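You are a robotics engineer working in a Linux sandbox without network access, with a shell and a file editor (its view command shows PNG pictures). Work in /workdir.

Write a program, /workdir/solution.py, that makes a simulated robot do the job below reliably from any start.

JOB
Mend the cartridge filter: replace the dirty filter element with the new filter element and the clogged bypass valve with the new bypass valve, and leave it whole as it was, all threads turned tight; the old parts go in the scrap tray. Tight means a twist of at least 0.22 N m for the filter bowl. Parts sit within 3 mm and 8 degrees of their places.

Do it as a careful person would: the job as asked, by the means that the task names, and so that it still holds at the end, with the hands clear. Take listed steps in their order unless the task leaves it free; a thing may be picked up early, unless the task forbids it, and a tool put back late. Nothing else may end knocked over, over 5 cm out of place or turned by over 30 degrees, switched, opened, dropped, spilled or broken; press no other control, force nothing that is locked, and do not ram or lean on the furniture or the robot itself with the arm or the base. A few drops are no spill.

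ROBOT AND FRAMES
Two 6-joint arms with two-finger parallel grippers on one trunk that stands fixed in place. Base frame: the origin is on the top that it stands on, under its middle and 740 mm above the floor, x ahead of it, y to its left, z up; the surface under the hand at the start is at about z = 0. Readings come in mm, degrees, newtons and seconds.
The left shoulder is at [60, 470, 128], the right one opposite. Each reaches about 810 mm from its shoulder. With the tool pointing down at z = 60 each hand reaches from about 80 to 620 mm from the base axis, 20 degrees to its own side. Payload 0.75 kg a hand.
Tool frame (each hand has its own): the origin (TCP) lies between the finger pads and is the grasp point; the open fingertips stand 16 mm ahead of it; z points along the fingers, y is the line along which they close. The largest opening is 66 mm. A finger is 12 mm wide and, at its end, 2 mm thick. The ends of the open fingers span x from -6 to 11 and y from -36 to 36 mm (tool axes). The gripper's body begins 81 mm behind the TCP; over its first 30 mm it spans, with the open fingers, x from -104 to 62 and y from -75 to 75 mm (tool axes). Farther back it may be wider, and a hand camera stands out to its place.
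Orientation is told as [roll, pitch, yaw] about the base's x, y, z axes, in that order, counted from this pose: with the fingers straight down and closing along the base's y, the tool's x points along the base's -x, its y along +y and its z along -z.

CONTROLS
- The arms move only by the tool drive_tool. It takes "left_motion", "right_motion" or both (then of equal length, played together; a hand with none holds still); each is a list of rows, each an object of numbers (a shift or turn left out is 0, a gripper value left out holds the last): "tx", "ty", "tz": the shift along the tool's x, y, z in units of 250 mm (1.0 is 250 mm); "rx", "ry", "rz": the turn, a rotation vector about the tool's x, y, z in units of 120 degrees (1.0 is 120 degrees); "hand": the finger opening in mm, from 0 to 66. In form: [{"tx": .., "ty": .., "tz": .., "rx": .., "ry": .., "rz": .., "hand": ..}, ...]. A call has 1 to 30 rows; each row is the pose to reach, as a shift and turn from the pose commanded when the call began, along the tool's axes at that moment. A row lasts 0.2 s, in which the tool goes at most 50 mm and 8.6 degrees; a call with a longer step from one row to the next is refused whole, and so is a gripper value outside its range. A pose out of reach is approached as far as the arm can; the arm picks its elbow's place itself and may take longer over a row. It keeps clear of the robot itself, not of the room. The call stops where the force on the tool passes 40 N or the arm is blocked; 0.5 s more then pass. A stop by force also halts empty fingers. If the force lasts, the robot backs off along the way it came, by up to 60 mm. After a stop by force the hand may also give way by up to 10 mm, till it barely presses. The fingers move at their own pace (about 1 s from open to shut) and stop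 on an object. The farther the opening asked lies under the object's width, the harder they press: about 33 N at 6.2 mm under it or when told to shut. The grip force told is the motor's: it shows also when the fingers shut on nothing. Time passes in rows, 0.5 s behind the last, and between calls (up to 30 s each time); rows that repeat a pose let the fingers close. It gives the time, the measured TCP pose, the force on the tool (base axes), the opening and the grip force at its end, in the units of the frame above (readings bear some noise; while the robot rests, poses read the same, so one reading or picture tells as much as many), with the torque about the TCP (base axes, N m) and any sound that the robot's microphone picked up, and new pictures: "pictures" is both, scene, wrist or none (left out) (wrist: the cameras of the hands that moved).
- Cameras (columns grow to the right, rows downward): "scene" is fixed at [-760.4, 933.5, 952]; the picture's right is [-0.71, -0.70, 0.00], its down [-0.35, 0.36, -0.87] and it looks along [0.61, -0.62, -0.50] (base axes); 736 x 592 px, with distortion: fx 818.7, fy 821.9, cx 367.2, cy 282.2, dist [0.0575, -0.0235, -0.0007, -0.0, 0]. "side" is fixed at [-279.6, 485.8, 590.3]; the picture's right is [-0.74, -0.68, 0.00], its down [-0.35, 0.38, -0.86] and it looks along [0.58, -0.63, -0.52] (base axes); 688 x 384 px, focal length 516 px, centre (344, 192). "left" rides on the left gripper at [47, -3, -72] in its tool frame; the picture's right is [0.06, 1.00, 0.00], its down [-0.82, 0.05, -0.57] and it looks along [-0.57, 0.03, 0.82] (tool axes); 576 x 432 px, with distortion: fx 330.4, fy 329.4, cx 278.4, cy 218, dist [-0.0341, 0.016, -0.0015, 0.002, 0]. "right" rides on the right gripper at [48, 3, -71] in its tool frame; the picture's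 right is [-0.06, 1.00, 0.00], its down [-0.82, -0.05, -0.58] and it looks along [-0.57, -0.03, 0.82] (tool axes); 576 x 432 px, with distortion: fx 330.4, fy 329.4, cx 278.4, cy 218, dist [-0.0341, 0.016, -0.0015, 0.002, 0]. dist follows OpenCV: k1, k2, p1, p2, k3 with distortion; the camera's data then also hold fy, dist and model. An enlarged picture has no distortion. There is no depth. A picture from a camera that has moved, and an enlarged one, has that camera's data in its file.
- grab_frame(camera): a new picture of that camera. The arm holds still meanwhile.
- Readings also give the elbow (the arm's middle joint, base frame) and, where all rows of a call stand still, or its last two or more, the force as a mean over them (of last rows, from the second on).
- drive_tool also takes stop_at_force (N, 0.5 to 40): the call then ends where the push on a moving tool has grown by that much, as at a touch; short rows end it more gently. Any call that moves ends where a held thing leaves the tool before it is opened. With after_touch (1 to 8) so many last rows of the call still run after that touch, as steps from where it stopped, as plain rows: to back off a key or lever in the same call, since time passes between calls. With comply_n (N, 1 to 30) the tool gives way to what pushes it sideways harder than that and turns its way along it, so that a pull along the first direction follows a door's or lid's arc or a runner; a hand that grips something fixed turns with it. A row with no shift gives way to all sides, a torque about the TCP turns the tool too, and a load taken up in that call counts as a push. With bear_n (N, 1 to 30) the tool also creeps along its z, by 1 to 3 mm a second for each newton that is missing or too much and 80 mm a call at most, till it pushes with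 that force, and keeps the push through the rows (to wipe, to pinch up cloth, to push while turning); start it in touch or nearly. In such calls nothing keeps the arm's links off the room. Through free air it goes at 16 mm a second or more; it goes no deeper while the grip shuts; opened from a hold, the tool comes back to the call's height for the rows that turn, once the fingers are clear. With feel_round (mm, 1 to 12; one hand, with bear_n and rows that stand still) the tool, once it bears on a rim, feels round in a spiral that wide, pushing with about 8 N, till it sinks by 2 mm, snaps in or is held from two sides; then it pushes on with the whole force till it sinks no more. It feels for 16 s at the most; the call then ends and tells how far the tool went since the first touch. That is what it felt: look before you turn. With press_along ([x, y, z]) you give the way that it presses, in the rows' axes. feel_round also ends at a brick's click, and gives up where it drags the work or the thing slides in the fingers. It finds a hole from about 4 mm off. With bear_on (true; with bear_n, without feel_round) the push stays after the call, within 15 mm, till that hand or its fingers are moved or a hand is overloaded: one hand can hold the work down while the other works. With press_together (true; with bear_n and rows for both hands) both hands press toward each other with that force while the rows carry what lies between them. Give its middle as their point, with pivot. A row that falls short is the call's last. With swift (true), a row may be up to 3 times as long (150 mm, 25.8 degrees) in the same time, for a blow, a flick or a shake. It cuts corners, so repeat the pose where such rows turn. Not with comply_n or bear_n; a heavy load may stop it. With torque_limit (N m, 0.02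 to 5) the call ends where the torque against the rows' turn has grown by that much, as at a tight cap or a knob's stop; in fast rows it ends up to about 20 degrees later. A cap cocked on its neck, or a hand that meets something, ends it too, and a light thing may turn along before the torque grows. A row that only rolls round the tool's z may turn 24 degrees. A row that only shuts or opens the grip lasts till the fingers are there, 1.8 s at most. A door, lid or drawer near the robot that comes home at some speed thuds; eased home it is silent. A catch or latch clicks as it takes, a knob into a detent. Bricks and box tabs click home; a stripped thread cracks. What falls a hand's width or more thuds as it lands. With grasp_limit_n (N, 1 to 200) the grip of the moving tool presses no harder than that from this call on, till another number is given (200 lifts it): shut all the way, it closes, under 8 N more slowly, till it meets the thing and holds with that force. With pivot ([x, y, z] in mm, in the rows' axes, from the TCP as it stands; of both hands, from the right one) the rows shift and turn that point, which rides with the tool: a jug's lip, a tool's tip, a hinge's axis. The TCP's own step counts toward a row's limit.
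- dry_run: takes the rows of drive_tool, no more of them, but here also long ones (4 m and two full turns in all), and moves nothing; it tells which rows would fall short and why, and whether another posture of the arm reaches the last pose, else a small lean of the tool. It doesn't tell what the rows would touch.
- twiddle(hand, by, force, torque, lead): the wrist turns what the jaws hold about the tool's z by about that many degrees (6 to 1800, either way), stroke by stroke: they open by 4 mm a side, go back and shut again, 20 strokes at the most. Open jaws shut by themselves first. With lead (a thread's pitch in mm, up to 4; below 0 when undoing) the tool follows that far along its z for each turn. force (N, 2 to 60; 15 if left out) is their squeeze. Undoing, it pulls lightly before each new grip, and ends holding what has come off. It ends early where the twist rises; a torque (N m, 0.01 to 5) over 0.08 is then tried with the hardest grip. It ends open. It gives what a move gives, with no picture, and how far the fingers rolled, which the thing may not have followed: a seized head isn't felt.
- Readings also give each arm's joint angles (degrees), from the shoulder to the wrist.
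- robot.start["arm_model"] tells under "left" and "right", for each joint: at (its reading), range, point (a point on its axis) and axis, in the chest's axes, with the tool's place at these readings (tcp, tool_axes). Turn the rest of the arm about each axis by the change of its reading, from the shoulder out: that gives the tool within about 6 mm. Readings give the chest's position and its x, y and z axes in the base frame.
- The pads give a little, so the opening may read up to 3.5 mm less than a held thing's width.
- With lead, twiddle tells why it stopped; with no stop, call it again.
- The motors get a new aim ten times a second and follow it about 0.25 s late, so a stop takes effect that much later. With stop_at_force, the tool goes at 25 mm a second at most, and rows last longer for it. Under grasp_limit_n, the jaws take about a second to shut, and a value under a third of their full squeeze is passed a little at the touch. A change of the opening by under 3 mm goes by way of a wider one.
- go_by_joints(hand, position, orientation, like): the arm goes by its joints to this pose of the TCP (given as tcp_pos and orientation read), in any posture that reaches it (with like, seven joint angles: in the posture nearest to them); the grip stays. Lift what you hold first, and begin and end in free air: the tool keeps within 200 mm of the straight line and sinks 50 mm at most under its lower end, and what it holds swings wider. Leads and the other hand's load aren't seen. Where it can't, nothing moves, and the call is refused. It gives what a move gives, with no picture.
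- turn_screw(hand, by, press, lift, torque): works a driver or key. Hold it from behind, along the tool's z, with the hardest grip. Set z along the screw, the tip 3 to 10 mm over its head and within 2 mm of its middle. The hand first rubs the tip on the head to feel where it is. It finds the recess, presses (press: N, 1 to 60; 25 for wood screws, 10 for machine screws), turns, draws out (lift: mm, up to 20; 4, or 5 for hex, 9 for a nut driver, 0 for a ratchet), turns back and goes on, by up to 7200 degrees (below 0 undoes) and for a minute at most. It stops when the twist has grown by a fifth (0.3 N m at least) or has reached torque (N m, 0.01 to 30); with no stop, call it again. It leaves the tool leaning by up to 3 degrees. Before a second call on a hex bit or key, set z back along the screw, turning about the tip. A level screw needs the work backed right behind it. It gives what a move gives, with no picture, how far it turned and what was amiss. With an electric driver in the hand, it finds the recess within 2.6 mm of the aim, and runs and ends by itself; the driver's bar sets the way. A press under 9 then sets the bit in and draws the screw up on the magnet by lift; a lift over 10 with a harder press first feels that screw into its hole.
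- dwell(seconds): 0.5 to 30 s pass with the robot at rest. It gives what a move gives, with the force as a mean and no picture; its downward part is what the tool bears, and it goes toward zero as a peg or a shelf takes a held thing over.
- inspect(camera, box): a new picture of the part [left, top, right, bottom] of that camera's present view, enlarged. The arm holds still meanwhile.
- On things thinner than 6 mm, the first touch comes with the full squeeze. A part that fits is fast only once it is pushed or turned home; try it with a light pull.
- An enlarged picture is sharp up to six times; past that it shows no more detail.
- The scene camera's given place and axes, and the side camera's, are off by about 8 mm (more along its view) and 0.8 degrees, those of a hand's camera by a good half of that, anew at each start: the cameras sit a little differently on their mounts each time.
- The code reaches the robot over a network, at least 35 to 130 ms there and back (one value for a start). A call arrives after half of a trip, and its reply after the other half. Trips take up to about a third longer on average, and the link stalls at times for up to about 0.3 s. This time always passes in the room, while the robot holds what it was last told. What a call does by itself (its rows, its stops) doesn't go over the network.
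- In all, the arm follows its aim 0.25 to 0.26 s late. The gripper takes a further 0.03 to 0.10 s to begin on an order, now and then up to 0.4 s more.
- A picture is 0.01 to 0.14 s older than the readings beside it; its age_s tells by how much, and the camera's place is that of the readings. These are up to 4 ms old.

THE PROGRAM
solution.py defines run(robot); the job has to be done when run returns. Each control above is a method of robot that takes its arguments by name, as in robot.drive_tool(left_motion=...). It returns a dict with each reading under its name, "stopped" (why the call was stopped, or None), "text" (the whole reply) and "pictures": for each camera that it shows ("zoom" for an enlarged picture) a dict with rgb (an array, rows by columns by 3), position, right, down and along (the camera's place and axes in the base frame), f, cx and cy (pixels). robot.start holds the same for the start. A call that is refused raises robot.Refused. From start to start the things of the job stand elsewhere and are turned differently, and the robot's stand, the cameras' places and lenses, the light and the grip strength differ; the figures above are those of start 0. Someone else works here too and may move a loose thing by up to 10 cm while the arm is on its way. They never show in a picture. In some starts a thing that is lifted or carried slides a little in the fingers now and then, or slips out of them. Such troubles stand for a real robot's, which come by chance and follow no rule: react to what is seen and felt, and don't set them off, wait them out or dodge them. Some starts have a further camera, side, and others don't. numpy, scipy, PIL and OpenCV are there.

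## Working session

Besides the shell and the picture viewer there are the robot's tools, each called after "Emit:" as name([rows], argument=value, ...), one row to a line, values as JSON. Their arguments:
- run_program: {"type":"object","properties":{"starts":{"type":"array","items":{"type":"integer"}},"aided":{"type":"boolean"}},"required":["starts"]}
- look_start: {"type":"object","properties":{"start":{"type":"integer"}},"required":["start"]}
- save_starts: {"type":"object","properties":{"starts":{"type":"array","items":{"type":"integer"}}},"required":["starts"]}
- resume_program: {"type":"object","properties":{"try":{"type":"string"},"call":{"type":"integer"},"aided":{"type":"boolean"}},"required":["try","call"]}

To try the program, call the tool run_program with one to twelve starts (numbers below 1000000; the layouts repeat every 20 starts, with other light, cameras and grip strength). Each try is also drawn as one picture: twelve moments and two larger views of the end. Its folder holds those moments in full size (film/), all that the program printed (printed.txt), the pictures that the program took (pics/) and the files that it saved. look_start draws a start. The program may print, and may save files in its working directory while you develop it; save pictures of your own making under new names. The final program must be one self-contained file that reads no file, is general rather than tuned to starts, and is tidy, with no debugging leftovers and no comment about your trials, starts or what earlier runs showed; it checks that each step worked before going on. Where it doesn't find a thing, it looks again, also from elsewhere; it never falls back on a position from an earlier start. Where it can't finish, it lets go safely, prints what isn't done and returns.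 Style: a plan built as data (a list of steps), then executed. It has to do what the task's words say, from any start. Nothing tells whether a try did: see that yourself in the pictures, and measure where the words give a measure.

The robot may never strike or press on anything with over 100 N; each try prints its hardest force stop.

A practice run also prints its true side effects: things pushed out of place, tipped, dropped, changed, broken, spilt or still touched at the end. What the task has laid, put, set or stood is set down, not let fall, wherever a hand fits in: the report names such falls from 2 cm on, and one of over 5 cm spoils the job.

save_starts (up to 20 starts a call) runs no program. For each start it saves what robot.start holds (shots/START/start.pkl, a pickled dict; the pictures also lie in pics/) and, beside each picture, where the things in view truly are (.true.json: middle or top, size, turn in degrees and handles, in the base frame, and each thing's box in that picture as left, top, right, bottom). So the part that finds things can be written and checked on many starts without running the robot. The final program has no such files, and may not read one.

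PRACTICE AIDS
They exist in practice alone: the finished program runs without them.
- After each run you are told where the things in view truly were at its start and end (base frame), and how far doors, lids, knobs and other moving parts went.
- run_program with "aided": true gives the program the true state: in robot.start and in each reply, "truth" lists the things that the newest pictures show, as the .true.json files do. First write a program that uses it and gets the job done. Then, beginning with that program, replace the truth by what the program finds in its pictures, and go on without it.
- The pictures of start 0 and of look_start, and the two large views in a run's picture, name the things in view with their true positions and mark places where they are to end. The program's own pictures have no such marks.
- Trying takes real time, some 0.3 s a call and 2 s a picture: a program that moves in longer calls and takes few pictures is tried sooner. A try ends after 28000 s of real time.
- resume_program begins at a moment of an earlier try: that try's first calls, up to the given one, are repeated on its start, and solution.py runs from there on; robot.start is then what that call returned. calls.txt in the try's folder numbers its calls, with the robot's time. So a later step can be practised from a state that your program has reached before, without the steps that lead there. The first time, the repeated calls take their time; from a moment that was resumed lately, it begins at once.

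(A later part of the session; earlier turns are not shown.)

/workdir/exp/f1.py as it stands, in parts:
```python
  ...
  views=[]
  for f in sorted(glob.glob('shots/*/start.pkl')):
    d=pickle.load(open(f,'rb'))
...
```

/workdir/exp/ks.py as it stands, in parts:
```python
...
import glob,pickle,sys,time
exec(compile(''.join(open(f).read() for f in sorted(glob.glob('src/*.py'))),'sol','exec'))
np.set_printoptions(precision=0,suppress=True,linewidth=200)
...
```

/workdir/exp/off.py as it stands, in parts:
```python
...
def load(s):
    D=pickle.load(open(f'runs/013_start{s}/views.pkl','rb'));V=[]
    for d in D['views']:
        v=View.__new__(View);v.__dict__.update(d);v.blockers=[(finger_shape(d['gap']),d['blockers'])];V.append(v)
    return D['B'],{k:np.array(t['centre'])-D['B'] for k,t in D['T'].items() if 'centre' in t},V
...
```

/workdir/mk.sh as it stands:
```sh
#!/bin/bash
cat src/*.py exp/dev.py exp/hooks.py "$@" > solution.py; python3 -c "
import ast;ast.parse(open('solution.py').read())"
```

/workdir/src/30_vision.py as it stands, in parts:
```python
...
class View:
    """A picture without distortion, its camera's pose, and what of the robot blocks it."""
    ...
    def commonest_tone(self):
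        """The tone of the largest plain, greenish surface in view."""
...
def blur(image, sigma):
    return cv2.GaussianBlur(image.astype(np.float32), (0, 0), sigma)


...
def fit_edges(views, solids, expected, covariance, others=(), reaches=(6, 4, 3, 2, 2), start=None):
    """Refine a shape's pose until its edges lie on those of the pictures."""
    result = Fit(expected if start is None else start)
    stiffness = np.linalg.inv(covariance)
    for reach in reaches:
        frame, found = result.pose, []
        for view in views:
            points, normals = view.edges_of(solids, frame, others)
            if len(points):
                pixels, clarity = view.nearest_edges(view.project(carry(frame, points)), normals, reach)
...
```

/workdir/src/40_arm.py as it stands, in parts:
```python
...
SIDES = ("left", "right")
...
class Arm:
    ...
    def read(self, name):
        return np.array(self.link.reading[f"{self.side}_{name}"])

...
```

Emit:
save_starts(starts=[5000,5001,5002,5003,5004,5005,5006,5007,5008,5009,5010,5011,5012,5013,5014,5015,5016,5017,5018,5019])

```text
shots/5000: start.pkl, pics/000_scene.true.json, pics/000_right.true.json, pics/000_left.true.json, pics/000_side.true.json
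shots/5001: start.pkl, pics/000_scene.true.json, pics/000_right.true.json, pics/000_left.true.json, pics/000_side.true.json
shots/5002: start.pkl, pics/000_scene.true.json, pics/000_right.true.json, pics/000_left.true.json, pics/000_side.true.json
shots/5003: start.pkl, pics/000_scene.true.json, pics/000_right.true.json, pics/000_left.true.json, pics/000_side.true.json
shots/5004: start.pkl, pics/000_scene.true.json, pics/000_right.true.json, pics/000_left.true.json, pics/000_side.true.json
shots/5005: start.pkl, pics/000_scene.true.json, pics/000_right.true.json, pics/000_left.true.json, pics/000_side.true.json
shots/5006: start.pkl, pics/000_scene.true.json, pics/000_right.true.json, pics/000_left.true.json, pics/000_side.true.json
shots/5007: start.pkl, pics/000_scene.true.json, pics/000_right.true.json, pics/000_left.true.json, pics/000_side.true.json
shots/5008: start.pkl, pics/000_scene.true.json, pics/000_right.true.json, pics/000_left.true.json, pics/000_side.true.json
shots/5009: start.pkl, pics/000_scene.true.json, pics/000_right.true.json, pics/000_left.true.json, pics/000_side.true.json
shots/5010: start.pkl, pics/000_scene.true.json, pics/000_right.true.json, pics/000_left.true.json, pics/000_side.true.json
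shots/5011: start.pkl, pics/000_scene.true.json, pics/000_right.true.json, pics/000_left.true.json, pics/000_side.true.json
shots/5012: start.pkl, pics/000_scene.true.json, pics/000_right.true.json, pics/000_left.true.json, pics/000_side.true.json
shots/5013: start.pkl, pics/000_scene.true.json, pics/000_right.true.json, pics/000_left.true.json, pics/000_side.true.json
shots/5014: start.pkl, pics/000_scene.true.json, pics/000_right.true.json, pics/000_left.true.json, pics/000_side.true.json
shots/5015: start.pkl, pics/000_scene.true.json, pics/000_right.true.json, pics/000_left.true.json, pics/000_side.true.json
shots/5016: start.pkl, pics/000_scene.true.json, pics/000_right.true.json, pics/000_left.true.json, pics/000_side.true.json
shots/5017: start.pkl, pics/000_scene.true.json, pics/000_right.true.json, pics/000_left.true.json, pics/000_side.true.json
shots/5018: start.pkl, pics/000_scene.true.json, pics/000_right.true.json, pics/000_left.true.json, pics/000_side.true.json
shots/5019: start.pkl, pics/000_scene.true.json, pics/000_right.true.json, pics/000_left.true.json, pics/000_side.true.json
```

Emit:
save_starts(starts=[5020,5021,5022,5023,5024,5025,5026,5027,5028,5029,5030,5031,5032,5033,5034,5035,5036,5037,5038,5039])

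```text
shots/5020: start.pkl, pics/000_scene.true.json, pics/000_right.true.json, pics/000_left.true.json, pics/000_side.true.json
shots/5021: start.pkl, pics/000_scene.true.json, pics/000_right.true.json, pics/000_left.true.json, pics/000_side.true.json
shots/5022: start.pkl, pics/000_scene.true.json, pics/000_right.true.json, pics/000_left.true.json, pics/000_side.true.json
shots/5023: start.pkl, pics/000_scene.true.json, pics/000_right.true.json, pics/000_left.true.json, pics/000_side.true.json
shots/5024: start.pkl, pics/000_scene.true.json, pics/000_right.true.json, pics/000_left.true.json, pics/000_side.true.json
shots/5025: start.pkl, pics/000_scene.true.json, pics/000_right.true.json, pics/000_left.true.json, pics/000_side.true.json
shots/5026: start.pkl, pics/000_scene.true.json, pics/000_right.true.json, pics/000_left.true.json, pics/000_side.true.json
shots/5027: start.pkl, pics/000_scene.true.json, pics/000_right.true.json, pics/000_left.true.json, pics/000_side.true.json
shots/5028: start.pkl, pics/000_scene.true.json, pics/000_right.true.json, pics/000_left.true.json, pics/000_side.true.json
shots/5029: start.pkl, pics/000_scene.true.json, pics/000_right.true.json, pics/000_left.true.json, pics/000_side.true.json
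shots/5030: start.pkl, pics/000_scene.true.json, pics/000_right.true.json, pics/000_left.true.json, pics/000_side.true.json
shots/5031: start.pkl, pics/000_scene.true.json, pics/000_right.true.json, pics/000_left.true.json, pics/000_side.true.json
shots/5032: start.pkl, pics/000_scene.true.json, pics/000_right.true.json, pics/000_left.true.json, pics/000_side.true.json
shots/5033: start.pkl, pics/000_scene.true.json, pics/000_right.true.json, pics/000_left.true.json, pics/000_side.true.json
shots/5034: start.pkl, pics/000_scene.true.json, pics/000_right.true.json, pics/000_left.true.json, pics/000_side.true.json
shots/5035: start.pkl, pics/000_scene.true.json, pics/000_right.true.json, pics/000_left.true.json, pics/000_side.true.json
shots/5036: start.pkl, pics/000_scene.true.json, pics/000_right.true.json, pics/000_left.true.json, pics/000_side.true.json
shots/5037: start.pkl, pics/000_scene.true.json, pics/000_right.true.json, pics/000_left.true.json, pics/000_side.true.json
shots/5038: start.pkl, pics/000_scene.true.json, pics/000_right.true.json, pics/000_left.true.json, pics/000_side.true.json
shots/5039: start.pkl, pics/000_scene.true.json, pics/000_right.true.json, pics/000_left.true.json, pics/000_side.true.json
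```

Emit:
save_starts(starts=[5040,5041,5042,5043,5044,5045,5046,5047,5048,5049,5050,5051,5052,5053,5054,5055,5056,5057,5058,5059])

```text
shots/5040: start.pkl, pics/000_scene.true.json, pics/000_right.true.json, pics/000_left.true.json, pics/000_side.true.json
shots/5041: start.pkl, pics/000_scene.true.json, pics/000_right.true.json, pics/000_left.true.json, pics/000_side.true.json
shots/5042: start.pkl, pics/000_scene.true.json, pics/000_right.true.json, pics/000_left.true.json, pics/000_side.true.json
shots/5043: start.pkl, pics/000_scene.true.json, pics/000_right.true.json, pics/000_left.true.json, pics/000_side.true.json
shots/5044: start.pkl, pics/000_scene.true.json, pics/000_right.true.json, pics/000_left.true.json, pics/000_side.true.json
shots/5045: start.pkl, pics/000_scene.true.json, pics/000_right.true.json, pics/000_left.true.json, pics/000_side.true.json
shots/5046: start.pkl, pics/000_scene.true.json, pics/000_right.true.json, pics/000_left.true.json, pics/000_side.true.json
shots/5047: start.pkl, pics/000_scene.true.json, pics/000_right.true.json, pics/000_left.true.json, pics/000_side.true.json
shots/5048: start.pkl, pics/000_scene.true.json, pics/000_right.true.json, pics/000_left.true.json, pics/000_side.true.json
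shots/5049: start.pkl, pics/000_scene.true.json, pics/000_right.true.json, pics/000_left.true.json, pics/000_side.true.json
shots/5050: start.pkl, pics/000_scene.true.json, pics/000_right.true.json, pics/000_left.true.json, pics/000_side.true.json
shots/5051: start.pkl, pics/000_scene.true.json, pics/000_right.true.json, pics/000_left.true.json, pics/000_side.true.json
shots/5052: start.pkl, pics/000_scene.true.json, pics/000_right.true.json, pics/000_left.true.json, pics/000_side.true.json
shots/5053: start.pkl, pics/000_scene.true.json, pics/000_right.true.json, pics/000_left.true.json, pics/000_side.true.json
shots/5054: start.pkl, pics/000_scene.true.json, pics/000_right.true.json, pics/000_left.true.json, pics/000_side.true.json
shots/5055: start.pkl, pics/000_scene.true.json, pics/000_right.true.json, pics/000_left.true.json, pics/000_side.true.json
shots/5056: start.pkl, pics/000_scene.true.json, pics/000_right.true.json, pics/000_left.true.json, pics/000_side.true.json
shots/5057: start.pkl, pics/000_scene.true.json, pics/000_right.true.json, pics/000_left.true.json, pics/000_side.true.json
shots/5058: start.pkl, pics/000_scene.true.json, pics/000_right.true.json, pics/000_left.true.json, pics/000_side.true.json
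shots/5059: start.pkl, pics/000_scene.true.json, pics/000_right.true.json, pics/000_left.true.json, pics/000_side.true.json
```

Emit:
save_starts(starts=[5060,5061,5062,5063,5064,5065,5066,5067,5068,5069,5070,5071,5072,5073,5074,5075,5076,5077,5078,5079])

```text
shots/5060: start.pkl, pics/000_scene.true.json, pics/000_right.true.json, pics/000_left.true.json, pics/000_side.true.json
shots/5061: start.pkl, pics/000_scene.true.json, pics/000_right.true.json, pics/000_left.true.json, pics/000_side.true.json
shots/5062: start.pkl, pics/000_scene.true.json, pics/000_right.true.json, pics/000_left.true.json, pics/000_side.true.json
shots/5063: start.pkl, pics/000_scene.true.json, pics/000_right.true.json, pics/000_left.true.json, pics/000_side.true.json
shots/5064: start.pkl, pics/000_scene.true.json, pics/000_right.true.json, pics/000_left.true.json, pics/000_side.true.json
shots/5065: start.pkl, pics/000_scene.true.json, pics/000_right.true.json, pics/000_left.true.json, pics/000_side.true.json
shots/5066: start.pkl, pics/000_scene.true.json, pics/000_right.true.json, pics/000_left.true.json, pics/000_side.true.json
shots/5067: start.pkl, pics/000_scene.true.json, pics/000_right.true.json, pics/000_left.true.json, pics/000_side.true.json
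shots/5068: start.pkl, pics/000_scene.true.json, pics/000_right.true.json, pics/000_left.true.json, pics/000_side.true.json
shots/5069: start.pkl, pics/000_scene.true.json, pics/000_right.true.json, pics/000_left.true.json, pics/000_side.true.json
shots/5070: start.pkl, pics/000_scene.true.json, pics/000_right.true.json, pics/000_left.true.json, pics/000_side.true.json
shots/5071: start.pkl, pics/000_scene.true.json, pics/000_right.true.json, pics/000_left.true.json, pics/000_side.true.json
shots/5072: start.pkl, pics/000_scene.true.json, pics/000_right.true.json, pics/000_left.true.json, pics/000_side.true.json
shots/5073: start.pkl, pics/000_scene.true.json, pics/000_right.true.json, pics/000_left.true.json, pics/000_side.true.json
shots/5074: start.pkl, pics/000_scene.true.json, pics/000_right.true.json, pics/000_left.true.json, pics/000_side.true.json
shots/5075: start.pkl, pics/000_scene.true.json, pics/000_right.true.json, pics/000_left.true.json, pics/000_side.true.json
shots/5076: start.pkl, pics/000_scene.true.json, pics/000_right.true.json, pics/000_left.true.json, pics/000_side.true.json
shots/5077: start.pkl, pics/000_scene.true.json, pics/000_right.true.json, pics/000_left.true.json, pics/000_side.true.json
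shots/5078: start.pkl, pics/000_scene.true.json, pics/000_right.true.json, pics/000_left.true.json, pics/000_side.true.json
shots/5079: start.pkl, pics/000_scene.true.json, pics/000_right.true.json, pics/000_left.true.json, pics/000_side.true.json
```

Emit:
save_starts(starts=[5080,5081,5082,5083,5084,5085,5086,5087,5088,5089,5090,5091,5092,5093,5094,5095,5096,5097,5098,5099])

```text
shots/5080: start.pkl, pics/000_scene.true.json, pics/000_right.true.json, pics/000_left.true.json, pics/000_side.true.json
shots/5081: start.pkl, pics/000_scene.true.json, pics/000_right.true.json, pics/000_left.true.json, pics/000_side.true.json
shots/5082: start.pkl, pics/000_scene.true.json, pics/000_right.true.json, pics/000_left.true.json, pics/000_side.true.json
shots/5083: start.pkl, pics/000_scene.true.json, pics/000_right.true.json, pics/000_left.true.json, pics/000_side.true.json
shots/5084: start.pkl, pics/000_scene.true.json, pics/000_right.true.json, pics/000_left.true.json, pics/000_side.true.json
shots/5085: start.pkl, pics/000_scene.true.json, pics/000_right.true.json, pics/000_left.true.json, pics/000_side.true.json
shots/5086: start.pkl, pics/000_scene.true.json, pics/000_right.true.json, pics/000_left.true.json, pics/000_side.true.json
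shots/5087: start.pkl, pics/000_scene.true.json, pics/000_right.true.json, pics/000_left.true.json, pics/000_side.true.json
shots/5088: start.pkl, pics/000_scene.true.json, pics/000_right.true.json, pics/000_left.true.json, pics/000_side.true.json
shots/5089: start.pkl, pics/000_scene.true.json, pics/000_right.true.json, pics/000_left.true.json, pics/000_side.true.json
shots/5090: start.pkl, pics/000_scene.true.json, pics/000_right.true.json, pics/000_left.true.json, pics/000_side.true.json
shots/5091: start.pkl, pics/000_scene.true.json, pics/000_right.true.json, pics/000_left.true.json, pics/000_side.true.json
shots/5092: start.pkl, pics/000_scene.true.json, pics/000_right.true.json, pics/000_left.true.json, pics/000_side.true.json
shots/5093: start.pkl, pics/000_scene.true.json, pics/000_right.true.json, pics/000_left.true.json, pics/000_side.true.json
shots/5094: start.pkl, pics/000_scene.true.json, pics/000_right.true.json, pics/000_left.true.json, pics/000_side.true.json
shots/5095: start.pkl, pics/000_scene.true.json, pics/000_right.true.json, pics/000_left.true.json, pics/000_side.true.json
shots/5096: start.pkl, pics/000_scene.true.json, pics/000_right.true.json, pics/000_left.true.json, pics/000_side.true.json
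shots/5097: start.pkl, pics/000_scene.true.json, pics/000_right.true.json, pics/000_left.true.json, pics/000_side.true.json
shots/5098: start.pkl, pics/000_scene.true.json, pics/000_right.true.json, pics/000_left.true.json, pics/000_side.true.json
shots/5099: start.pkl, pics/000_scene.true.json, pics/000_right.true.json, pics/000_left.true.json, pics/000_side.true.json
```

```bash
cd /workdir && export OMP_NUM_THREADS=1 && cat > exp/y3.py <<'E'
import glob,pickle
for f in sorted(glob.glob('src/*.py')): exec(open(f).read())
R=[];IM={}
for d in glob.glob('shots/*'):
    S=pickle.load(open(d+'/start.pkl','rb'))
    for s in SIDES:
        v=View(S['pictures'][s]);t=v.commonest_tone()
        if t is None: print('no tone',d,s);t=np.array([-0.03,-0.3,4.7])
        g=S['pictures'][s]['rgb'][...,1].astype(np.float32)
        noise=np.median(abs(g-blur(g,1.5))[g>60]);sh=np.percentile(abs(cv2.Sobel(blur(g,.6),-1,1,0)),99.7)/np.percentile(abs(cv2.Sobel(blur(g,2.5),-1,1,0)),99.7)
        R.append((d[6:]+s[0],*t,noise,sh));IM[R[-1][0]]=v.rgb
print(len(R));T=[]
for i,n in enumerate(['red','blue','light','noise','sharp'],1):
    R.sort(key=lambda r:r[i]);print(n,[f'{r[0]}:{r[i]:.2f}' for r in R[:4]],f'med {R[len(R)//2][i]:.2f}',[f'{r[0]}:{r[i]:.2f}' for r in R[-4:]])
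    for r in (R[0],R[1],R[-2],R[-1]): T.append(cv2.putText(cv2.resize(IM[r[0]],(288,216),interpolation=cv2.INTER_AREA),f'{r[0]} {n}',(5,20),0,.6,(0,255,255),2))
cv2.imwrite('v/m.png',np.vstack([np.hstack(T[i:i+4]) for i in range(0,20,4)])[...,::-1])
E
python3 exp/y3.py
```

```text
256
red ['13l:-0.20', '5098l:-0.15', '5021r:-0.14', '5059r:-0.12'] med -0.05 ['5054l:0.03', '5072r:0.04', '5068l:0.04', '15r:0.04']
blue ['15r:-0.39', '5000r:-0.38', '5041r:-0.35', '5062r:-0.35'] med -0.29 ['5094l:-0.21', '31l:-0.21', '5021r:-0.21', '5084l:-0.21']
light ['5041r:4.38', '1r:4.44', '5088r:4.46', '5028r:4.49'] med 4.88 ['5010l:5.17', '5071l:5.17', '6l:5.18', '5094l:5.21']
noise ['5036r:0.72', '5038r:0.74', '5089r:0.75', '4l:0.75'] med 1.29 ['5039l:2.27', '5074l:2.29', '5082l:2.41', '5045l:2.54']
sharp ['51r:1.83', '5000r:1.84', '5091r:1.84', '5077r:1.84'] med 2.31 ['5097r:2.76', '5004r:2.79', '3r:2.81', '5084r:2.81']
```

View /workdir/v/m.png

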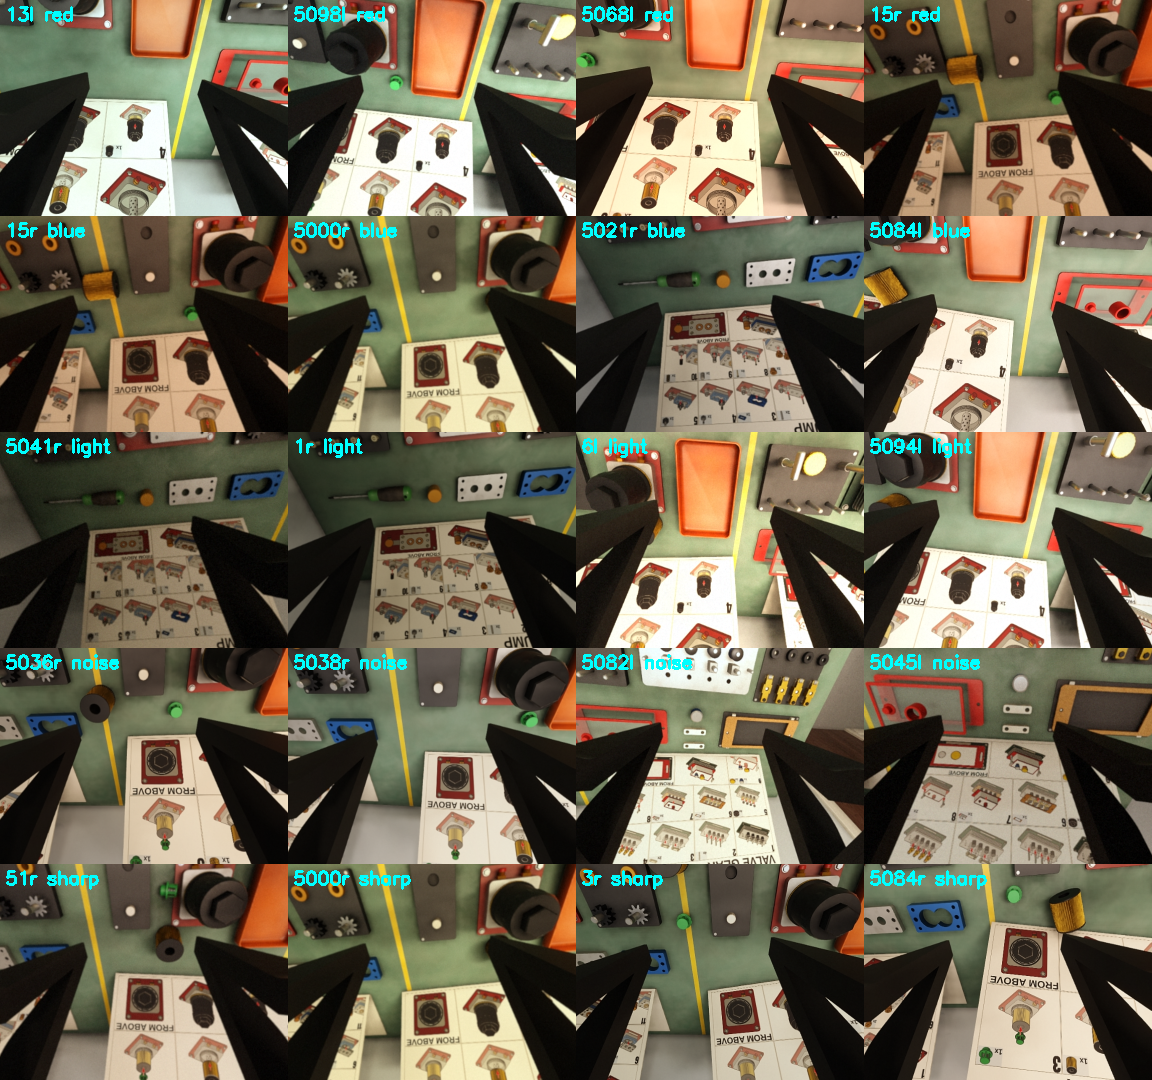

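```bash
cd /workdir && export OMP_NUM_THREADS=1 && cat >> exp/y3.py <<'E'
R.sort(key=lambda r:r[1]+r[2]);print('sum',[f'{r[0]}:{r[1]+r[2]:.2f}' for r in R[:4]+R[-4:]])
E
python3 exp/y3.py | tail -1; ./mk.sh
```

```text
sum ['5000r:-0.46', '1r:-0.43', '13l:-0.43', '5002r:-0.42', '5010l:-0.27', '5061l:-0.27', '5084l:-0.26', '5060l:-0.26']
```

Emit:
run_program(starts=[13,15,6,5041,5094,5000,5045,5098,5068,5082,5021,5088], aided=true)

```text
start 13: the program ran to its end; ended at 888 s after 403 calls; force stops 0; side effects: none; picture: runs/029_start13/film.png
truly, at the start (base frame, mm): new filter element middle [240.0, -71.0, 47.0], turned -100.0 degrees; new bypass valve middle [202.0, -155.0, 15.0], turned -119.0 degrees; filter bowl middle [265.0, 38.0, 78.0], turned -90.0 degrees; scrap tray top [275.0, 183.0, 4.0], turned -90.0 degrees; scrap tray middle [275.0, 183.0, 15.0], turned -90.0 degrees; long-shafted drive gear middle [272.0, -271.0, 39.0], turned -90.0 degrees; tall wing nut middle [204.0, 316.0, 62.0], turned -90.0 degrees; pushrod middle [276.0, 311.0, 39.0], turned -90.0 degrees; bronze bush middle [208.0, -271.0, 15.0], turned -90.0 degrees; gear housing middle [390.0, -302.0, 9.0], turned -90.0 degrees; pushrod middle [276.0, 351.0, 39.0], turned -90.0 degrees; black idler gear middle [272.0, -343.0, 31.0], turned -90.0 degrees; cartridge filter leaflet middle [577.0, 6.0, 133.0], turned -89.0 degrees; bronze bush middle [208.0, -343.0, 15.0], turned -90.0 degrees; pushrod middle [276.0, 391.0, 39.0], turned -90.0 degrees; oil filler cap middle [204.0, 371.0, 30.0], turned -90.0 degrees
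truly, at the end (base frame, mm): new filter element middle [265.0, 38.0, 57.0], turned -120.0 degrees; new bypass valve middle [265.0, 38.0, 92.0], turned -135.0 degrees; filter bowl middle [265.0, 38.0, 78.0], turned 55.0 degrees; dirty filter element middle [238.0, 179.0, 35.0], turned -45.0 degrees; clogged bypass valve middle [326.0, 193.0, 19.0], turned -97.0 degrees; scrap tray top [275.0, 183.0, 4.0], turned -90.0 degrees; tall wing nut middle [204.0, 426.0, 62.0], turned -90.0 degrees; pushrod middle [276.0, 431.0, 39.0], turned -90.0 degrees; pushrod middle [276.0, 391.0, 39.0], turned -90.0 degrees; tall wing nut middle [204.0, 316.0, 62.0], turned -90.0 degrees; pushrod middle [276.0, 351.0, 39.0], turned -90.0 degrees; oil filler cap middle [204.0, 371.0, 30.0], turned -90.0 degrees; black idler gear middle [272.0, -343.0, 31.0], turned -90.0 degrees; pushrod middle [276.0, 311.0, 39.0], turned -90.0 degrees; clear rocker cover middle [400.0, 418.0, 43.0], turned -90.0 degrees; bronze bush middle [208.0, -343.0, 15.0], turned -90.0 degrees

start 15: the program ran to its end; ended at 983 s after 451 calls; force stops 0; side effects: none; picture: runs/029_start15/film.png
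truly, at the start (base frame, mm): new filter element middle [347.0, -197.0, 26.0], turned -179.0 degrees; new bypass valve middle [435.0, -12.0, 15.0], turned -121.0 degrees; filter bowl middle [315.0, 38.0, 78.0], turned -90.0 degrees; scrap tray top [325.0, 183.0, 4.0], turned -90.0 degrees; tall wing nut middle [254.0, 316.0, 62.0], turned -90.0 degrees; scrap tray middle [325.0, 183.0, 15.0], turned -90.0 degrees; pushrod middle [326.0, 311.0, 39.0], turned -90.0 degrees; pushrod middle [326.0, 351.0, 39.0], turned -90.0 degrees; long-shafted drive gear middle [322.0, -271.0, 39.0], turned -90.0 degrees; bronze bush middle [258.0, -271.0, 15.0], turned -90.0 degrees; oil filler cap middle [254.0, 371.0, 30.0], turned -90.0 degrees; pushrod middle [326.0, 391.0, 39.0], turned -90.0 degrees; tall wing nut middle [254.0, 426.0, 62.0], turned -90.0 degrees; black idler gear middle [322.0, -343.0, 31.0], turned -90.0 degrees; bronze bush middle [258.0, -343.0, 15.0], turned -90.0 degrees; pushrod middle [326.0, 431.0, 39.0], turned -90.0 degrees
truly, at the end (base frame, mm): new filter element middle [315.0, 37.0, 57.0], turned -172.0 degrees; new bypass valve middle [315.0, 37.0, 92.0], turned -135.0 degrees; filter bowl middle [315.0, 38.0, 78.0], turned 68.0 degrees; dirty filter element middle [289.0, 182.0, 35.0], turned -105.0 degrees; clogged bypass valve middle [373.0, 194.0, 19.0], turned -38.0 degrees; scrap tray top [325.0, 183.0, 4.0], turned -90.0 degrees; tall wing nut middle [254.0, 316.0, 62.0], turned -90.0 degrees; pushrod middle [326.0, 431.0, 39.0], turned -90.0 degrees; pushrod middle [326.0, 391.0, 39.0], turned -90.0 degrees; oil filler cap middle [254.0, 371.0, 30.0], turned -90.0 degrees; pushrod middle [326.0, 351.0, 39.0], turned -90.0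 degrees; pushrod middle [326.0, 311.0, 39.0], turned -90.0 degrees; black idler gear middle [322.0, -343.0, 31.0], turned -90.0 degrees; bronze bush middle [258.0, -343.0, 15.0], turned -90.0 degrees; clear rocker cover middle [450.0, 418.0, 43.0], turned -90.0 degrees; long-shafted drive gear middle [322.0, -271.0, 39.0], turned -90.0 degrees

start 6: the program ran to its end; ended at 936 s after 400 calls; force stops 0; side effects: none; picture: runs/029_start6/film.png
truly, at the start (base frame, mm): new filter element middle [405.0, -47.0, 31.0], turned -68.0 degrees; new bypass valve middle [182.0, -70.0, 15.0], turned -134.0 degrees; filter bowl middle [315.0, -62.0, 78.0], turned -90.0 degrees; scrap tray top [325.0, 83.0, 4.0], turned -90.0 degrees; tall wing nut middle [254.0, 216.0, 62.0], turned -90.0 degrees; pushrod middle [326.0, 211.0, 39.0], turned -90.0 degrees; scrap tray middle [325.0, 83.0, 15.0], turned -90.0 degrees; pushrod middle [326.0, 251.0, 39.0], turned -90.0 degrees; oil filler cap middle [254.0, 271.0, 30.0], turned -90.0 degrees; tall wing nut middle [254.0, 326.0, 62.0], turned -90.0 degrees; pushrod middle [326.0, 291.0, 39.0], turned -90.0 degrees; pushrod middle [326.0, 331.0, 39.0], turned -90.0 degrees; long-shafted drive gear middle [322.0, -371.0, 39.0], turned -90.0 degrees; bronze bush middle [258.0, -371.0, 15.0], turned -90.0 degrees; clear rocker cover middle [450.0, 318.0, 43.0], turned -90.0 degrees; cartridge filter leaflet middle [603.0, -42.0, 133.0], turned -85.0 degrees
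truly, at the end (base frame, mm): new filter element middle [315.0, -62.0, 57.0], turned -35.0 degrees; new bypass valve middle [315.0, -62.0, 92.0], turned -158.0 degrees; filter bowl middle [315.0, -62.0, 78.0], turned 58.0 degrees; dirty filter element middle [283.0, 89.0, 35.0], turned -95.0 degrees; clogged bypass valve middle [339.0, 68.0, 19.0], turned -94.0 degrees; scrap tray top [325.0, 83.0, 4.0], turned -90.0 degrees; tall wing nut middle [254.0, 326.0, 62.0], turned -90.0 degrees; black idler gear middle [322.0, -443.0, 31.0], turned -90.0 degrees; bronze bush middle [258.0, -443.0, 15.0], turned -90.0 degrees; long-shafted drive gear middle [322.0, -371.0, 39.0], turned -90.0 degrees; pushrod middle [326.0, 331.0, 39.0], turned -90.0 degrees; bronze bush middle [258.0, -371.0, 15.0], turned -90.0 degrees; pushrod middle [326.0, 291.0, 39.0], turned -90.0 degrees; blue breather middle [403.0, 495.0, 16.0], turned -90.0 degrees; oil filler cap middle [254.0, 271.0, 30.0], turned -90.0 degrees; tall wing nut middle [254.0, 216.0, 62.0], turned -90.0 degrees

start 5041: the program ran to its end; ended at 873 s after 415 calls; force stops 0; side effects: none; picture: runs/029_start5041/film.png
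truly, at the start (base frame, mm): new filter element middle [373.0, 94.0, 31.0], turned -133.0 degrees; new bypass valve middle [162.0, 92.0, 15.0], turned 138.0 degrees; filter bowl middle [265.0, 138.0, 78.0], turned -90.0 degrees; scrap tray top [275.0, 282.0, 4.0], turned -90.0 degrees; cover screw middle [270.0, -560.0, 24.0], turned -90.0 degrees; tall wing nut middle [204.0, 415.0, 62.0], turned -90.0 degrees; knurled relief cap middle [390.0, -457.0, 19.0], turned -90.0 degrees; cover screw middle [270.0, -598.0, 24.0], turned -90.0 degrees; dowel pin middle [210.0, -560.0, 25.0], turned -90.0 degrees; pushrod middle [276.0, 410.0, 39.0], turned -90.0 degrees; dowel pin middle [210.0, -598.0, 25.0], turned -90.0 degrees; cover screw middle [270.0, -636.0, 24.0], turned -90.0 degrees; scrap tray middle [275.0, 282.0, 15.0], turned -90.0 degrees; pushrod middle [276.0, 450.0, 39.0], turned -90.0 degrees; green cross screwdriver middle [385.0, -613.0, 15.0], turned -90.0 degrees; pump cover middle [390.0, -348.0, 6.0], turned -90.0 degrees
truly, at the end (base frame, mm): new filter element middle [265.0, 137.0, 57.0], turned -157.0 degrees; new bypass valve middle [266.0, 137.0, 92.0], turned 100.0 degrees; filter bowl middle [265.0, 138.0, 78.0], turned 41.0 degrees; dirty filter element middle [236.0, 281.0, 35.0], turned -40.0 degrees; clogged bypass valve middle [325.0, 293.0, 19.0], turned -34.0 degrees; scrap tray top [275.0, 282.0, 4.0], turned -90.0 degrees; tall wing nut middle [204.0, 415.0, 62.0], turned -90.0 degrees; tall wing nut middle [204.0, 525.0, 62.0], turned -90.0 degrees; pushrod middle [276.0, 450.0, 39.0], turned -90.0 degrees; pushrod middle [276.0, 410.0, 39.0], turned -90.0 degrees; pushrod middle [276.0, 490.0, 39.0], turned -90.0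 degrees; pushrod middle [276.0, 530.0, 39.0], turned -90.0 degrees; oil filler cap middle [204.0, 471.0, 30.0], turned -90.0 degrees; cover screw middle [270.0, -560.0, 24.0], turned -90.0 degrees; dowel pin middle [210.0, -560.0, 25.0], turned -90.0 degrees; clear rocker cover middle [400.0, 517.0, 43.0], turned -90.0 degrees

start 5094: the program ran to its end; ended at 904 s after 423 calls; force stops 0; side effects: none; picture: runs/029_start5094/film.png
truly, at the start (base frame, mm): new filter element middle [421.0, -40.0, 31.0], turned -155.0 degrees; new bypass valve middle [157.0, -119.0, 15.0], turned 73.0 degrees; filter bowl middle [315.0, 38.0, 78.0], turned -90.0 degrees; scrap tray top [325.0, 182.0, 4.0], turned -90.0 degrees; tall wing nut middle [254.0, 315.0, 62.0], turned -90.0 degrees; scrap tray middle [325.0, 182.0, 15.0], turned -90.0 degrees; pushrod middle [326.0, 310.0, 39.0], turned -90.0 degrees; long-shafted drive gear middle [322.0, -271.0, 39.0], turned -90.0 degrees; pushrod middle [326.0, 350.0, 39.0], turned -90.0 degrees; bronze bush middle [258.0, -271.0, 15.0], turned -90.0 degrees; oil filler cap middle [254.0, 371.0, 30.0], turned -90.0 degrees; pushrod middle [326.0, 390.0, 39.0], turned -90.0 degrees; black idler gear middle [322.0, -343.0, 31.0], turned -90.0 degrees; tall wing nut middle [254.0, 425.0, 62.0], turned -90.0 degrees; gear housing middle [440.0, -302.0, 9.0], turned -90.0 degrees; bronze bush middle [258.0, -343.0, 15.0], turned -90.0 degrees
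truly, at the end (base frame, mm): new filter element middle [315.0, 38.0, 57.0], turned -151.0 degrees; filter bowl middle [315.0, 38.0, 78.0], turned 66.0 degrees; dirty filter element middle [288.0, 180.0, 35.0], turned -86.0 degrees; clogged bypass valve middle [373.0, 194.0, 19.0], turned -22.0 degrees; scrap tray top [325.0, 182.0, 4.0], turned -90.0 degrees; tall wing nut middle [254.0, 425.0, 62.0], turned -90.0 degrees; tall wing nut middle [254.0, 315.0, 62.0], turned -90.0 degrees; pushrod middle [326.0, 430.0, 39.0], turned -90.0 degrees; pushrod middle [326.0, 390.0, 39.0], turned -90.0 degrees; oil filler cap middle [254.0, 371.0, 30.0], turned -90.0 degrees; pushrod middle [326.0, 350.0, 39.0], turned -90.0 degrees; pushrod middle [326.0, 310.0, 39.0], turned -90.0 degrees; black idler gear middle [322.0, -343.0, 31.0], turned -90.0 degrees; bronze bush middle [258.0, -343.0, 15.0], turned -90.0 degrees; clear rocker cover middle [450.0, 417.0, 43.0], turned -90.0 degrees; long-shafted drive gear middle [322.0, -271.0, 39.0], turned -90.0 degrees

start 5000: the program ran to its end; ended at 921 s after 431 calls; force stops 0; side effects: none; picture: runs/029_start5000/film.png
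truly, at the start (base frame, mm): new filter element middle [409.0, 33.0, 31.0], turned 11.0 degrees; new bypass valve middle [205.0, -206.0, 15.0], turned 15.0 degrees; filter bowl middle [315.0, 38.0, 78.0], turned -90.0 degrees; scrap tray top [325.0, 182.0, 4.0], turned -90.0 degrees; long-shafted drive gear middle [322.0, -271.0, 39.0], turned -90.0 degrees; scrap tray middle [325.0, 182.0, 15.0], turned -90.0 degrees; tall wing nut middle [254.0, 315.0, 62.0], turned -90.0 degrees; bronze bush middle [258.0, -271.0, 15.0], turned -90.0 degrees; pushrod middle [326.0, 310.0, 39.0], turned -90.0 degrees; black idler gear middle [322.0, -343.0, 31.0], turned -90.0 degrees; bronze bush middle [258.0, -343.0, 15.0], turned -90.0 degrees; pushrod middle [326.0, 350.0, 39.0], turned -90.0 degrees; oil filler cap middle [254.0, 371.0, 30.0], turned -90.0 degrees; gear housing middle [440.0, -302.0, 9.0], turned -90.0 degrees; pushrod middle [326.0, 390.0, 39.0], turned -90.0 degrees; tall wing nut middle [254.0, 425.0, 62.0], turned -90.0 degrees
truly, at the end (base frame, mm): new filter element middle [315.0, 38.0, 57.0], turned -49.0 degrees; new bypass valve middle [315.0, 38.0, 92.0], turned 71.0 degrees; filter bowl middle [315.0, 38.0, 78.0], turned 62.0 degrees; dirty filter element middle [288.0, 183.0, 35.0], turned -85.0 degrees; clogged bypass valve middle [375.0, 195.0, 19.0], turned -73.0 degrees; scrap tray top [325.0, 182.0, 4.0], turned -90.0 degrees; tall wing nut middle [254.0, 425.0, 62.0], turned -90.0 degrees; tall wing nut middle [254.0, 315.0, 62.0], turned -90.0 degrees; pushrod middle [326.0, 430.0, 39.0], turned -90.0 degrees; pushrod middle [326.0, 350.0, 39.0], turned -90.0 degrees; black idler gear middle [322.0, -343.0, 31.0], turned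 -90.0 degrees; bronze bush middle [258.0, -343.0, 15.0], turned -90.0 degrees; long-shafted drive gear middle [322.0, -271.0, 39.0], turned -90.0 degrees; bronze bush middle [258.0, -271.0, 15.0], turned -90.0 degrees; clear rocker cover middle [450.0, 417.0, 43.0], turned -90.0 degrees; pump cover middle [440.0, -448.0, 6.0], turned -90.0 degrees

start 5045: the program ran to its end; ended at 1034 s after 451 calls; force stops 0; side effects: none; picture: runs/029_start5045/film.png
truly, at the start (base frame, mm): new filter element middle [387.0, -286.0, 26.0], turned 22.0 degrees; new bypass valve middle [208.0, -75.0, 15.0], turned -32.0 degrees; filter bowl middle [315.0, -62.0, 78.0], turned -90.0 degrees; scrap tray top [325.0, 82.0, 4.0], turned -90.0 degrees; blue breather middle [403.0, 494.0, 16.0], turned -90.0 degrees; pushrod guide middle [455.0, 494.0, 5.0], turned -90.0 degrees; tall wing nut middle [254.0, 325.0, 62.0], turned -90.0 degrees; pushrod guide middle [499.0, 494.0, 5.0], turned -90.0 degrees; clear rocker cover middle [450.0, 317.0, 43.0], turned -90.0 degrees; valve gear leaflet middle [624.0, 493.0, 133.0], turned -90.0 degrees; pushrod middle [326.0, 290.0, 39.0], turned -90.0 degrees; long-shafted drive gear middle [322.0, -371.0, 39.0], turned -90.0 degrees; pushrod middle [326.0, 250.0, 39.0], turned -90.0 degrees; bronze bush middle [258.0, -371.0, 15.0], turned -90.0 degrees; oil filler cap middle [254.0, 271.0, 30.0], turned -90.0 degrees; tall wing nut middle [254.0, 215.0, 62.0], turned -90.0 degrees
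truly, at the end (base frame, mm): new filter element middle [315.0, -63.0, 57.0], turned 42.0 degrees; new bypass valve middle [314.0, -63.0, 92.0], turned -7.0 degrees; filter bowl middle [315.0, -63.0, 78.0], turned 10.0 degrees; dirty filter element middle [368.0, 85.0, 35.0], turned -85.0 degrees; clogged bypass valve middle [281.0, 64.0, 19.0], turned -92.0 degrees; scrap tray top [325.0, 82.0, 4.0], turned -90.0 degrees; tall wing nut middle [254.0, 325.0, 62.0], turned -90.0 degrees; black idler gear middle [322.0, -443.0, 31.0], turned -90.0 degrees; bronze bush middle [258.0, -443.0, 15.0], turned -90.0 degrees; long-shafted drive gear middle [322.0, -371.0, 39.0], turned -90.0 degrees; bronze bush middle [258.0, -371.0, 15.0], turned -90.0 degrees; blue breather middle [403.0, 494.0, 16.0], turned -90.0 degrees; oil filler cap middle [254.0, 271.0, 30.0], turned -90.0 degrees; tall wing nut middle [254.0, 215.0, 62.0], turned -90.0 degrees; gear housing middle [440.0, -402.0, 9.0], turned -90.0 degrees; clear rocker cover middle [450.0, 317.0, 43.0], turned -90.0 degrees

start 5098: the program ran to its end; ended at 929 s after 430 calls; force stops 0; side effects: none; picture: runs/029_start5098/film.png
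truly, at the start (base frame, mm): new filter element middle [211.0, -63.0, 31.0], turned -84.0 degrees; new bypass valve middle [403.0, -11.0, 15.0], turned -85.0 degrees; filter bowl middle [315.0, -62.0, 78.0], turned -90.0 degrees; scrap tray top [325.0, 82.0, 4.0], turned -90.0 degrees; tall wing nut middle [254.0, 215.0, 62.0], turned -90.0 degrees; scrap tray middle [325.0, 82.0, 15.0], turned -90.0 degrees; pushrod middle [326.0, 210.0, 39.0], turned -90.0 degrees; pushrod middle [326.0, 250.0, 39.0], turned -90.0 degrees; oil filler cap middle [254.0, 271.0, 30.0], turned -90.0 degrees; long-shafted drive gear middle [322.0, -371.0, 39.0], turned -90.0 degrees; pushrod middle [326.0, 290.0, 39.0], turned -90.0 degrees; tall wing nut middle [254.0, 325.0, 62.0], turned -90.0 degrees; bronze bush middle [258.0, -371.0, 15.0], turned -90.0 degrees; cartridge filter leaflet middle [596.0, -20.0, 133.0], turned -90.0 degrees; pushrod middle [326.0, 330.0, 39.0], turned -90.0 degrees; black idler gear middle [322.0, -443.0, 31.0], turned -90.0 degrees
truly, at the end (base frame, mm): new filter element middle [315.0, -62.0, 57.0], turned -40.0 degrees; new bypass valve middle [315.0, -62.0, 92.0], turned -86.0 degrees; filter bowl middle [315.0, -62.0, 78.0], turned 61.0 degrees; dirty filter element middle [367.0, 85.0, 35.0], turned -78.0 degrees; clogged bypass valve middle [275.0, 99.0, 19.0], turned -88.0 degrees; scrap tray top [325.0, 82.0, 4.0], turned -90.0 degrees; tall wing nut middle [254.0, 325.0, 62.0], turned -90.0 degrees; black idler gear middle [322.0, -443.0, 31.0], turned -90.0 degrees; bronze bush middle [258.0, -443.0, 15.0], turned -90.0 degrees; long-shafted drive gear middle [322.0, -371.0, 39.0], turned -90.0 degrees; bronze bush middle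 [258.0, -371.0, 15.0], turned -90.0 degrees; pushrod middle [326.0, 290.0, 39.0], turned -90.0 degrees; oil filler cap middle [254.0, 271.0, 30.0], turned -90.0 degrees; tall wing nut middle [254.0, 215.0, 62.0], turned -90.0 degrees; blue breather middle [403.0, 494.0, 16.0], turned -90.0 degrees; pushrod middle [326.0, 250.0, 39.0], turned -90.0 degrees

start 5068: the program ran to its end; ended at 849 s after 410 calls; force stops 0; side effects: none; picture: runs/029_start5068/film.png
truly, at the start (base frame, mm): new filter element middle [230.0, -79.0, 31.0], turned 77.0 degrees; new bypass valve middle [376.0, 4.0, 15.0], turned 118.0 degrees; filter bowl middle [265.0, 138.0, 78.0], turned -90.0 degrees; scrap tray top [275.0, 282.0, 4.0], turned -90.0 degrees; tall wing nut middle [204.0, 415.0, 62.0], turned -90.0 degrees; pushrod middle [276.0, 410.0, 39.0], turned -90.0 degrees; scrap tray middle [275.0, 282.0, 15.0], turned -90.0 degrees; pushrod middle [276.0, 450.0, 39.0], turned -90.0 degrees; cover screw middle [270.0, -560.0, 24.0], turned -90.0 degrees; pushrod middle [276.0, 490.0, 39.0], turned -90.0 degrees; knurled relief cap middle [390.0, -457.0, 19.0], turned -90.0 degrees; oil filler cap middle [204.0, 471.0, 30.0], turned -90.0 degrees; cover screw middle [270.0, -598.0, 24.0], turned -90.0 degrees; tall wing nut middle [204.0, 525.0, 62.0], turned -90.0 degrees; dowel pin middle [210.0, -560.0, 25.0], turned -90.0 degrees; dowel pin middle [210.0, -598.0, 25.0], turned -90.0 degrees
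truly, at the end (base frame, mm): new filter element middle [265.0, 137.0, 57.0], turned 110.0 degrees; new bypass valve middle [265.0, 138.0, 92.0], turned 105.0 degrees; filter bowl middle [265.0, 137.0, 78.0], turned 33.0 degrees; dirty filter element middle [240.0, 282.0, 35.0], turned -71.0 degrees; clogged bypass valve middle [327.0, 293.0, 19.0], turned -57.0 degrees; scrap tray top [275.0, 282.0, 4.0], turned -90.0 degrees; tall wing nut middle [204.0, 415.0, 62.0], turned -90.0 degrees; tall wing nut middle [204.0, 525.0, 62.0], turned -90.0 degrees; pushrod middle [276.0, 450.0, 39.0], turned -90.0 degrees; pushrod middle [276.0, 490.0, 39.0], turned -90.0 degrees; pushrod middle [276.0, 410.0, 39.0], turned -90.0 degrees; oil filler cap middle [204.0, 471.0, 30.0], turned -90.0 degrees; pushrod middle [276.0, 530.0, 39.0], turned -90.0 degrees; cover screw middle [270.0, -560.0, 24.0], turned -90.0 degrees; dowel pin middle [210.0, -560.0, 25.0], turned -90.0 degrees; knurled relief cap middle [390.0, -457.0, 19.0], turned -90.0 degrees

start 5082: the program ran to its end; ended at 911 s after 402 calls; force stops 0; side effects: none; picture: runs/029_start5082/film.png
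truly, at the start (base frame, mm): new filter element middle [404.0, -71.0, 31.0], turned 166.0 degrees; new bypass valve middle [162.0, -249.0, 15.0], turned -158.0 degrees; filter bowl middle [315.0, -62.0, 78.0], turned -90.0 degrees; scrap tray top [325.0, 82.0, 4.0], turned -90.0 degrees; tall wing nut middle [254.0, 325.0, 62.0], turned -90.0 degrees; blue breather middle [403.0, 494.0, 16.0], turned -90.0 degrees; pushrod middle [326.0, 330.0, 39.0], turned -90.0 degrees; long-shafted drive gear middle [322.0, -371.0, 39.0], turned -90.0 degrees; pushrod middle [326.0, 290.0, 39.0], turned -90.0 degrees; bronze bush middle [258.0, -371.0, 15.0], turned -90.0 degrees; pushrod guide middle [455.0, 494.0, 5.0], turned -90.0 degrees; oil filler cap middle [254.0, 271.0, 30.0], turned -90.0 degrees; clear rocker cover middle [450.0, 317.0, 43.0], turned -90.0 degrees; pushrod middle [326.0, 250.0, 39.0], turned -90.0 degrees; tall wing nut middle [254.0, 215.0, 62.0], turned -90.0 degrees; pushrod guide middle [499.0, 494.0, 5.0], turned -90.0 degrees
truly, at the end (base frame, mm): new filter element middle [315.0, -62.0, 57.0], turned -128.0 degrees; new bypass valve middle [316.0, -62.0, 92.0], turned -162.0 degrees; filter bowl middle [315.0, -63.0, 78.0], turned 65.0 degrees; dirty filter element middle [287.0, 81.0, 35.0], turned -90.0 degrees; clogged bypass valve middle [378.0, 94.0, 19.0], turned -49.0 degrees; scrap tray top [325.0, 82.0, 4.0], turned -90.0 degrees; tall wing nut middle [254.0, 325.0, 62.0], turned -90.0 degrees; black idler gear middle [322.0, -443.0, 31.0], turned -90.0 degrees; bronze bush middle [258.0, -443.0, 15.0], turned -90.0 degrees; long-shafted drive gear middle [322.0, -371.0, 39.0], turned -90.0 degrees; pushrod middle [326.0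, 330.0, 39.0], turned -90.0 degrees; bronze bush middle [258.0, -371.0, 15.0], turned -90.0 degrees; pushrod middle [326.0, 290.0, 39.0], turned -90.0 degrees; oil filler cap middle [254.0, 271.0, 30.0], turned -90.0 degrees; tall wing nut middle [254.0, 215.0, 62.0], turned -90.0 degrees; pushrod middle [326.0, 250.0, 39.0], turned -90.0 degrees

start 5021: the program ran to its end; ended at 846 s after 410 calls; force stops 0; side effects: none; picture: runs/029_start5021/film.png
truly, at the start (base frame, mm): new filter element middle [373.0, 94.0, 31.0], turned -133.0 degrees; new bypass valve middle [162.0, 92.0, 15.0], turned 138.0 degrees; filter bowl middle [265.0, 138.0, 78.0], turned -90.0 degrees; scrap tray top [275.0, 282.0, 4.0], turned -90.0 degrees; tall wing nut middle [204.0, 415.0, 62.0], turned -90.0 degrees; cover screw middle [270.0, -560.0, 24.0], turned -90.0 degrees; knurled relief cap middle [390.0, -457.0, 19.0], turned -90.0 degrees; cover screw middle [270.0, -598.0, 24.0], turned -90.0 degrees; pushrod middle [276.0, 410.0, 39.0], turned -90.0 degrees; pushrod middle [276.0, 450.0, 39.0], turned -90.0 degrees; cover screw middle [270.0, -636.0, 24.0], turned -90.0 degrees; green cross screwdriver middle [385.0, -613.0, 15.0], turned -90.0 degrees; scrap tray middle [275.0, 282.0, 15.0], turned -90.0 degrees; pump cover middle [390.0, -348.0, 6.0], turned -90.0 degrees; tall wing nut middle [204.0, 525.0, 62.0], turned -90.0 degrees; pushrod middle [276.0, 490.0, 39.0], turned -90.0 degrees
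truly, at the end (base frame, mm): new filter element middle [265.0, 137.0, 57.0], turned -136.0 degrees; new bypass valve middle [266.0, 137.0, 92.0], turned 66.0 degrees; filter bowl middle [265.0, 138.0, 78.0], turned 40.0 degrees; dirty filter element middle [237.0, 280.0, 35.0], turned -78.0 degrees; clogged bypass valve middle [324.0, 292.0, 19.0], turned -35.0 degrees; scrap tray top [275.0, 282.0, 4.0], turned -90.0 degrees; tall wing nut middle [204.0, 415.0, 62.0], turned -90.0 degrees; tall wing nut middle [204.0, 525.0, 62.0], turned -90.0 degrees; pushrod middle [276.0, 450.0, 39.0], turned -90.0 degrees; pushrod middle [276.0, 410.0, 39.0], turned -90.0 degrees; pushrod middle [276.0, 490.0, 39.0], turned -90.0 degrees; pushrod middle [276.0, 530.0, 39.0], turned -90.0 degrees; oil filler cap middle [204.0, 471.0, 30.0], turned -90.0 degrees; cover screw middle [270.0, -560.0, 24.0], turned -90.0 degrees; dowel pin middle [210.0, -560.0, 25.0], turned -90.0 degrees; clear rocker cover middle [400.0, 517.0, 43.0], turned -90.0 degrees

start 5088: the program ran to its end; ended at 831 s after 392 calls; force stops 0; side effects: none; picture: runs/029_start5088/film.png
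truly, at the start (base frame, mm): new filter element middle [230.0, -79.0, 31.0], turned 77.0 degrees; new bypass valve middle [376.0, 4.0, 15.0], turned 118.0 degrees; filter bowl middle [265.0, 138.0, 78.0], turned -90.0 degrees; scrap tray top [275.0, 282.0, 4.0], turned -90.0 degrees; tall wing nut middle [204.0, 415.0, 62.0], turned -90.0 degrees; cover screw middle [270.0, -560.0, 24.0], turned -90.0 degrees; pushrod middle [276.0, 410.0, 39.0], turned -90.0 degrees; knurled relief cap middle [390.0, -457.0, 19.0], turned -90.0 degrees; cover screw middle [270.0, -598.0, 24.0], turned -90.0 degrees; scrap tray middle [275.0, 282.0, 15.0], turned -90.0 degrees; dowel pin middle [210.0, -560.0, 25.0], turned -90.0 degrees; pushrod middle [276.0, 450.0, 39.0], turned -90.0 degrees; dowel pin middle [210.0, -598.0, 25.0], turned -90.0 degrees; cover screw middle [270.0, -636.0, 24.0], turned -90.0 degrees; green cross screwdriver middle [385.0, -613.0, 15.0], turned -90.0 degrees; pushrod middle [276.0, 490.0, 39.0], turned -90.0 degrees
truly, at the end (base frame, mm): new filter element middle [265.0, 138.0, 57.0], turned 103.0 degrees; new bypass valve middle [265.0, 138.0, 92.0], turned 79.0 degrees; filter bowl middle [265.0, 137.0, 78.0], turned 48.0 degrees; dirty filter element middle [238.0, 278.0, 35.0], turned -72.0 degrees; clogged bypass valve middle [323.0, 293.0, 19.0], turned 9.0 degrees; scrap tray top [275.0, 282.0, 4.0], turned -90.0 degrees; tall wing nut middle [204.0, 415.0, 62.0], turned -90.0 degrees; tall wing nut middle [204.0, 525.0, 62.0], turned -90.0 degrees; pushrod middle [276.0, 450.0, 39.0], turned -90.0 degrees; pushrod middle [276.0, 490.0, 39.0], turned -90.0 degrees; pushrod middle [276.0, 410.0, 39.0], turned -90.0 degrees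; pushrod middle [276.0, 530.0, 39.0], turned -90.0 degrees; oil filler cap middle [204.0, 471.0, 30.0], turned -90.0 degrees; cover screw middle [270.0, -560.0, 24.0], turned -90.0 degrees; dowel pin middle [210.0, -560.0, 25.0], turned -90.0 degrees; knurled relief cap middle [390.0, -457.0, 19.0], turned -90.0 degrees
```

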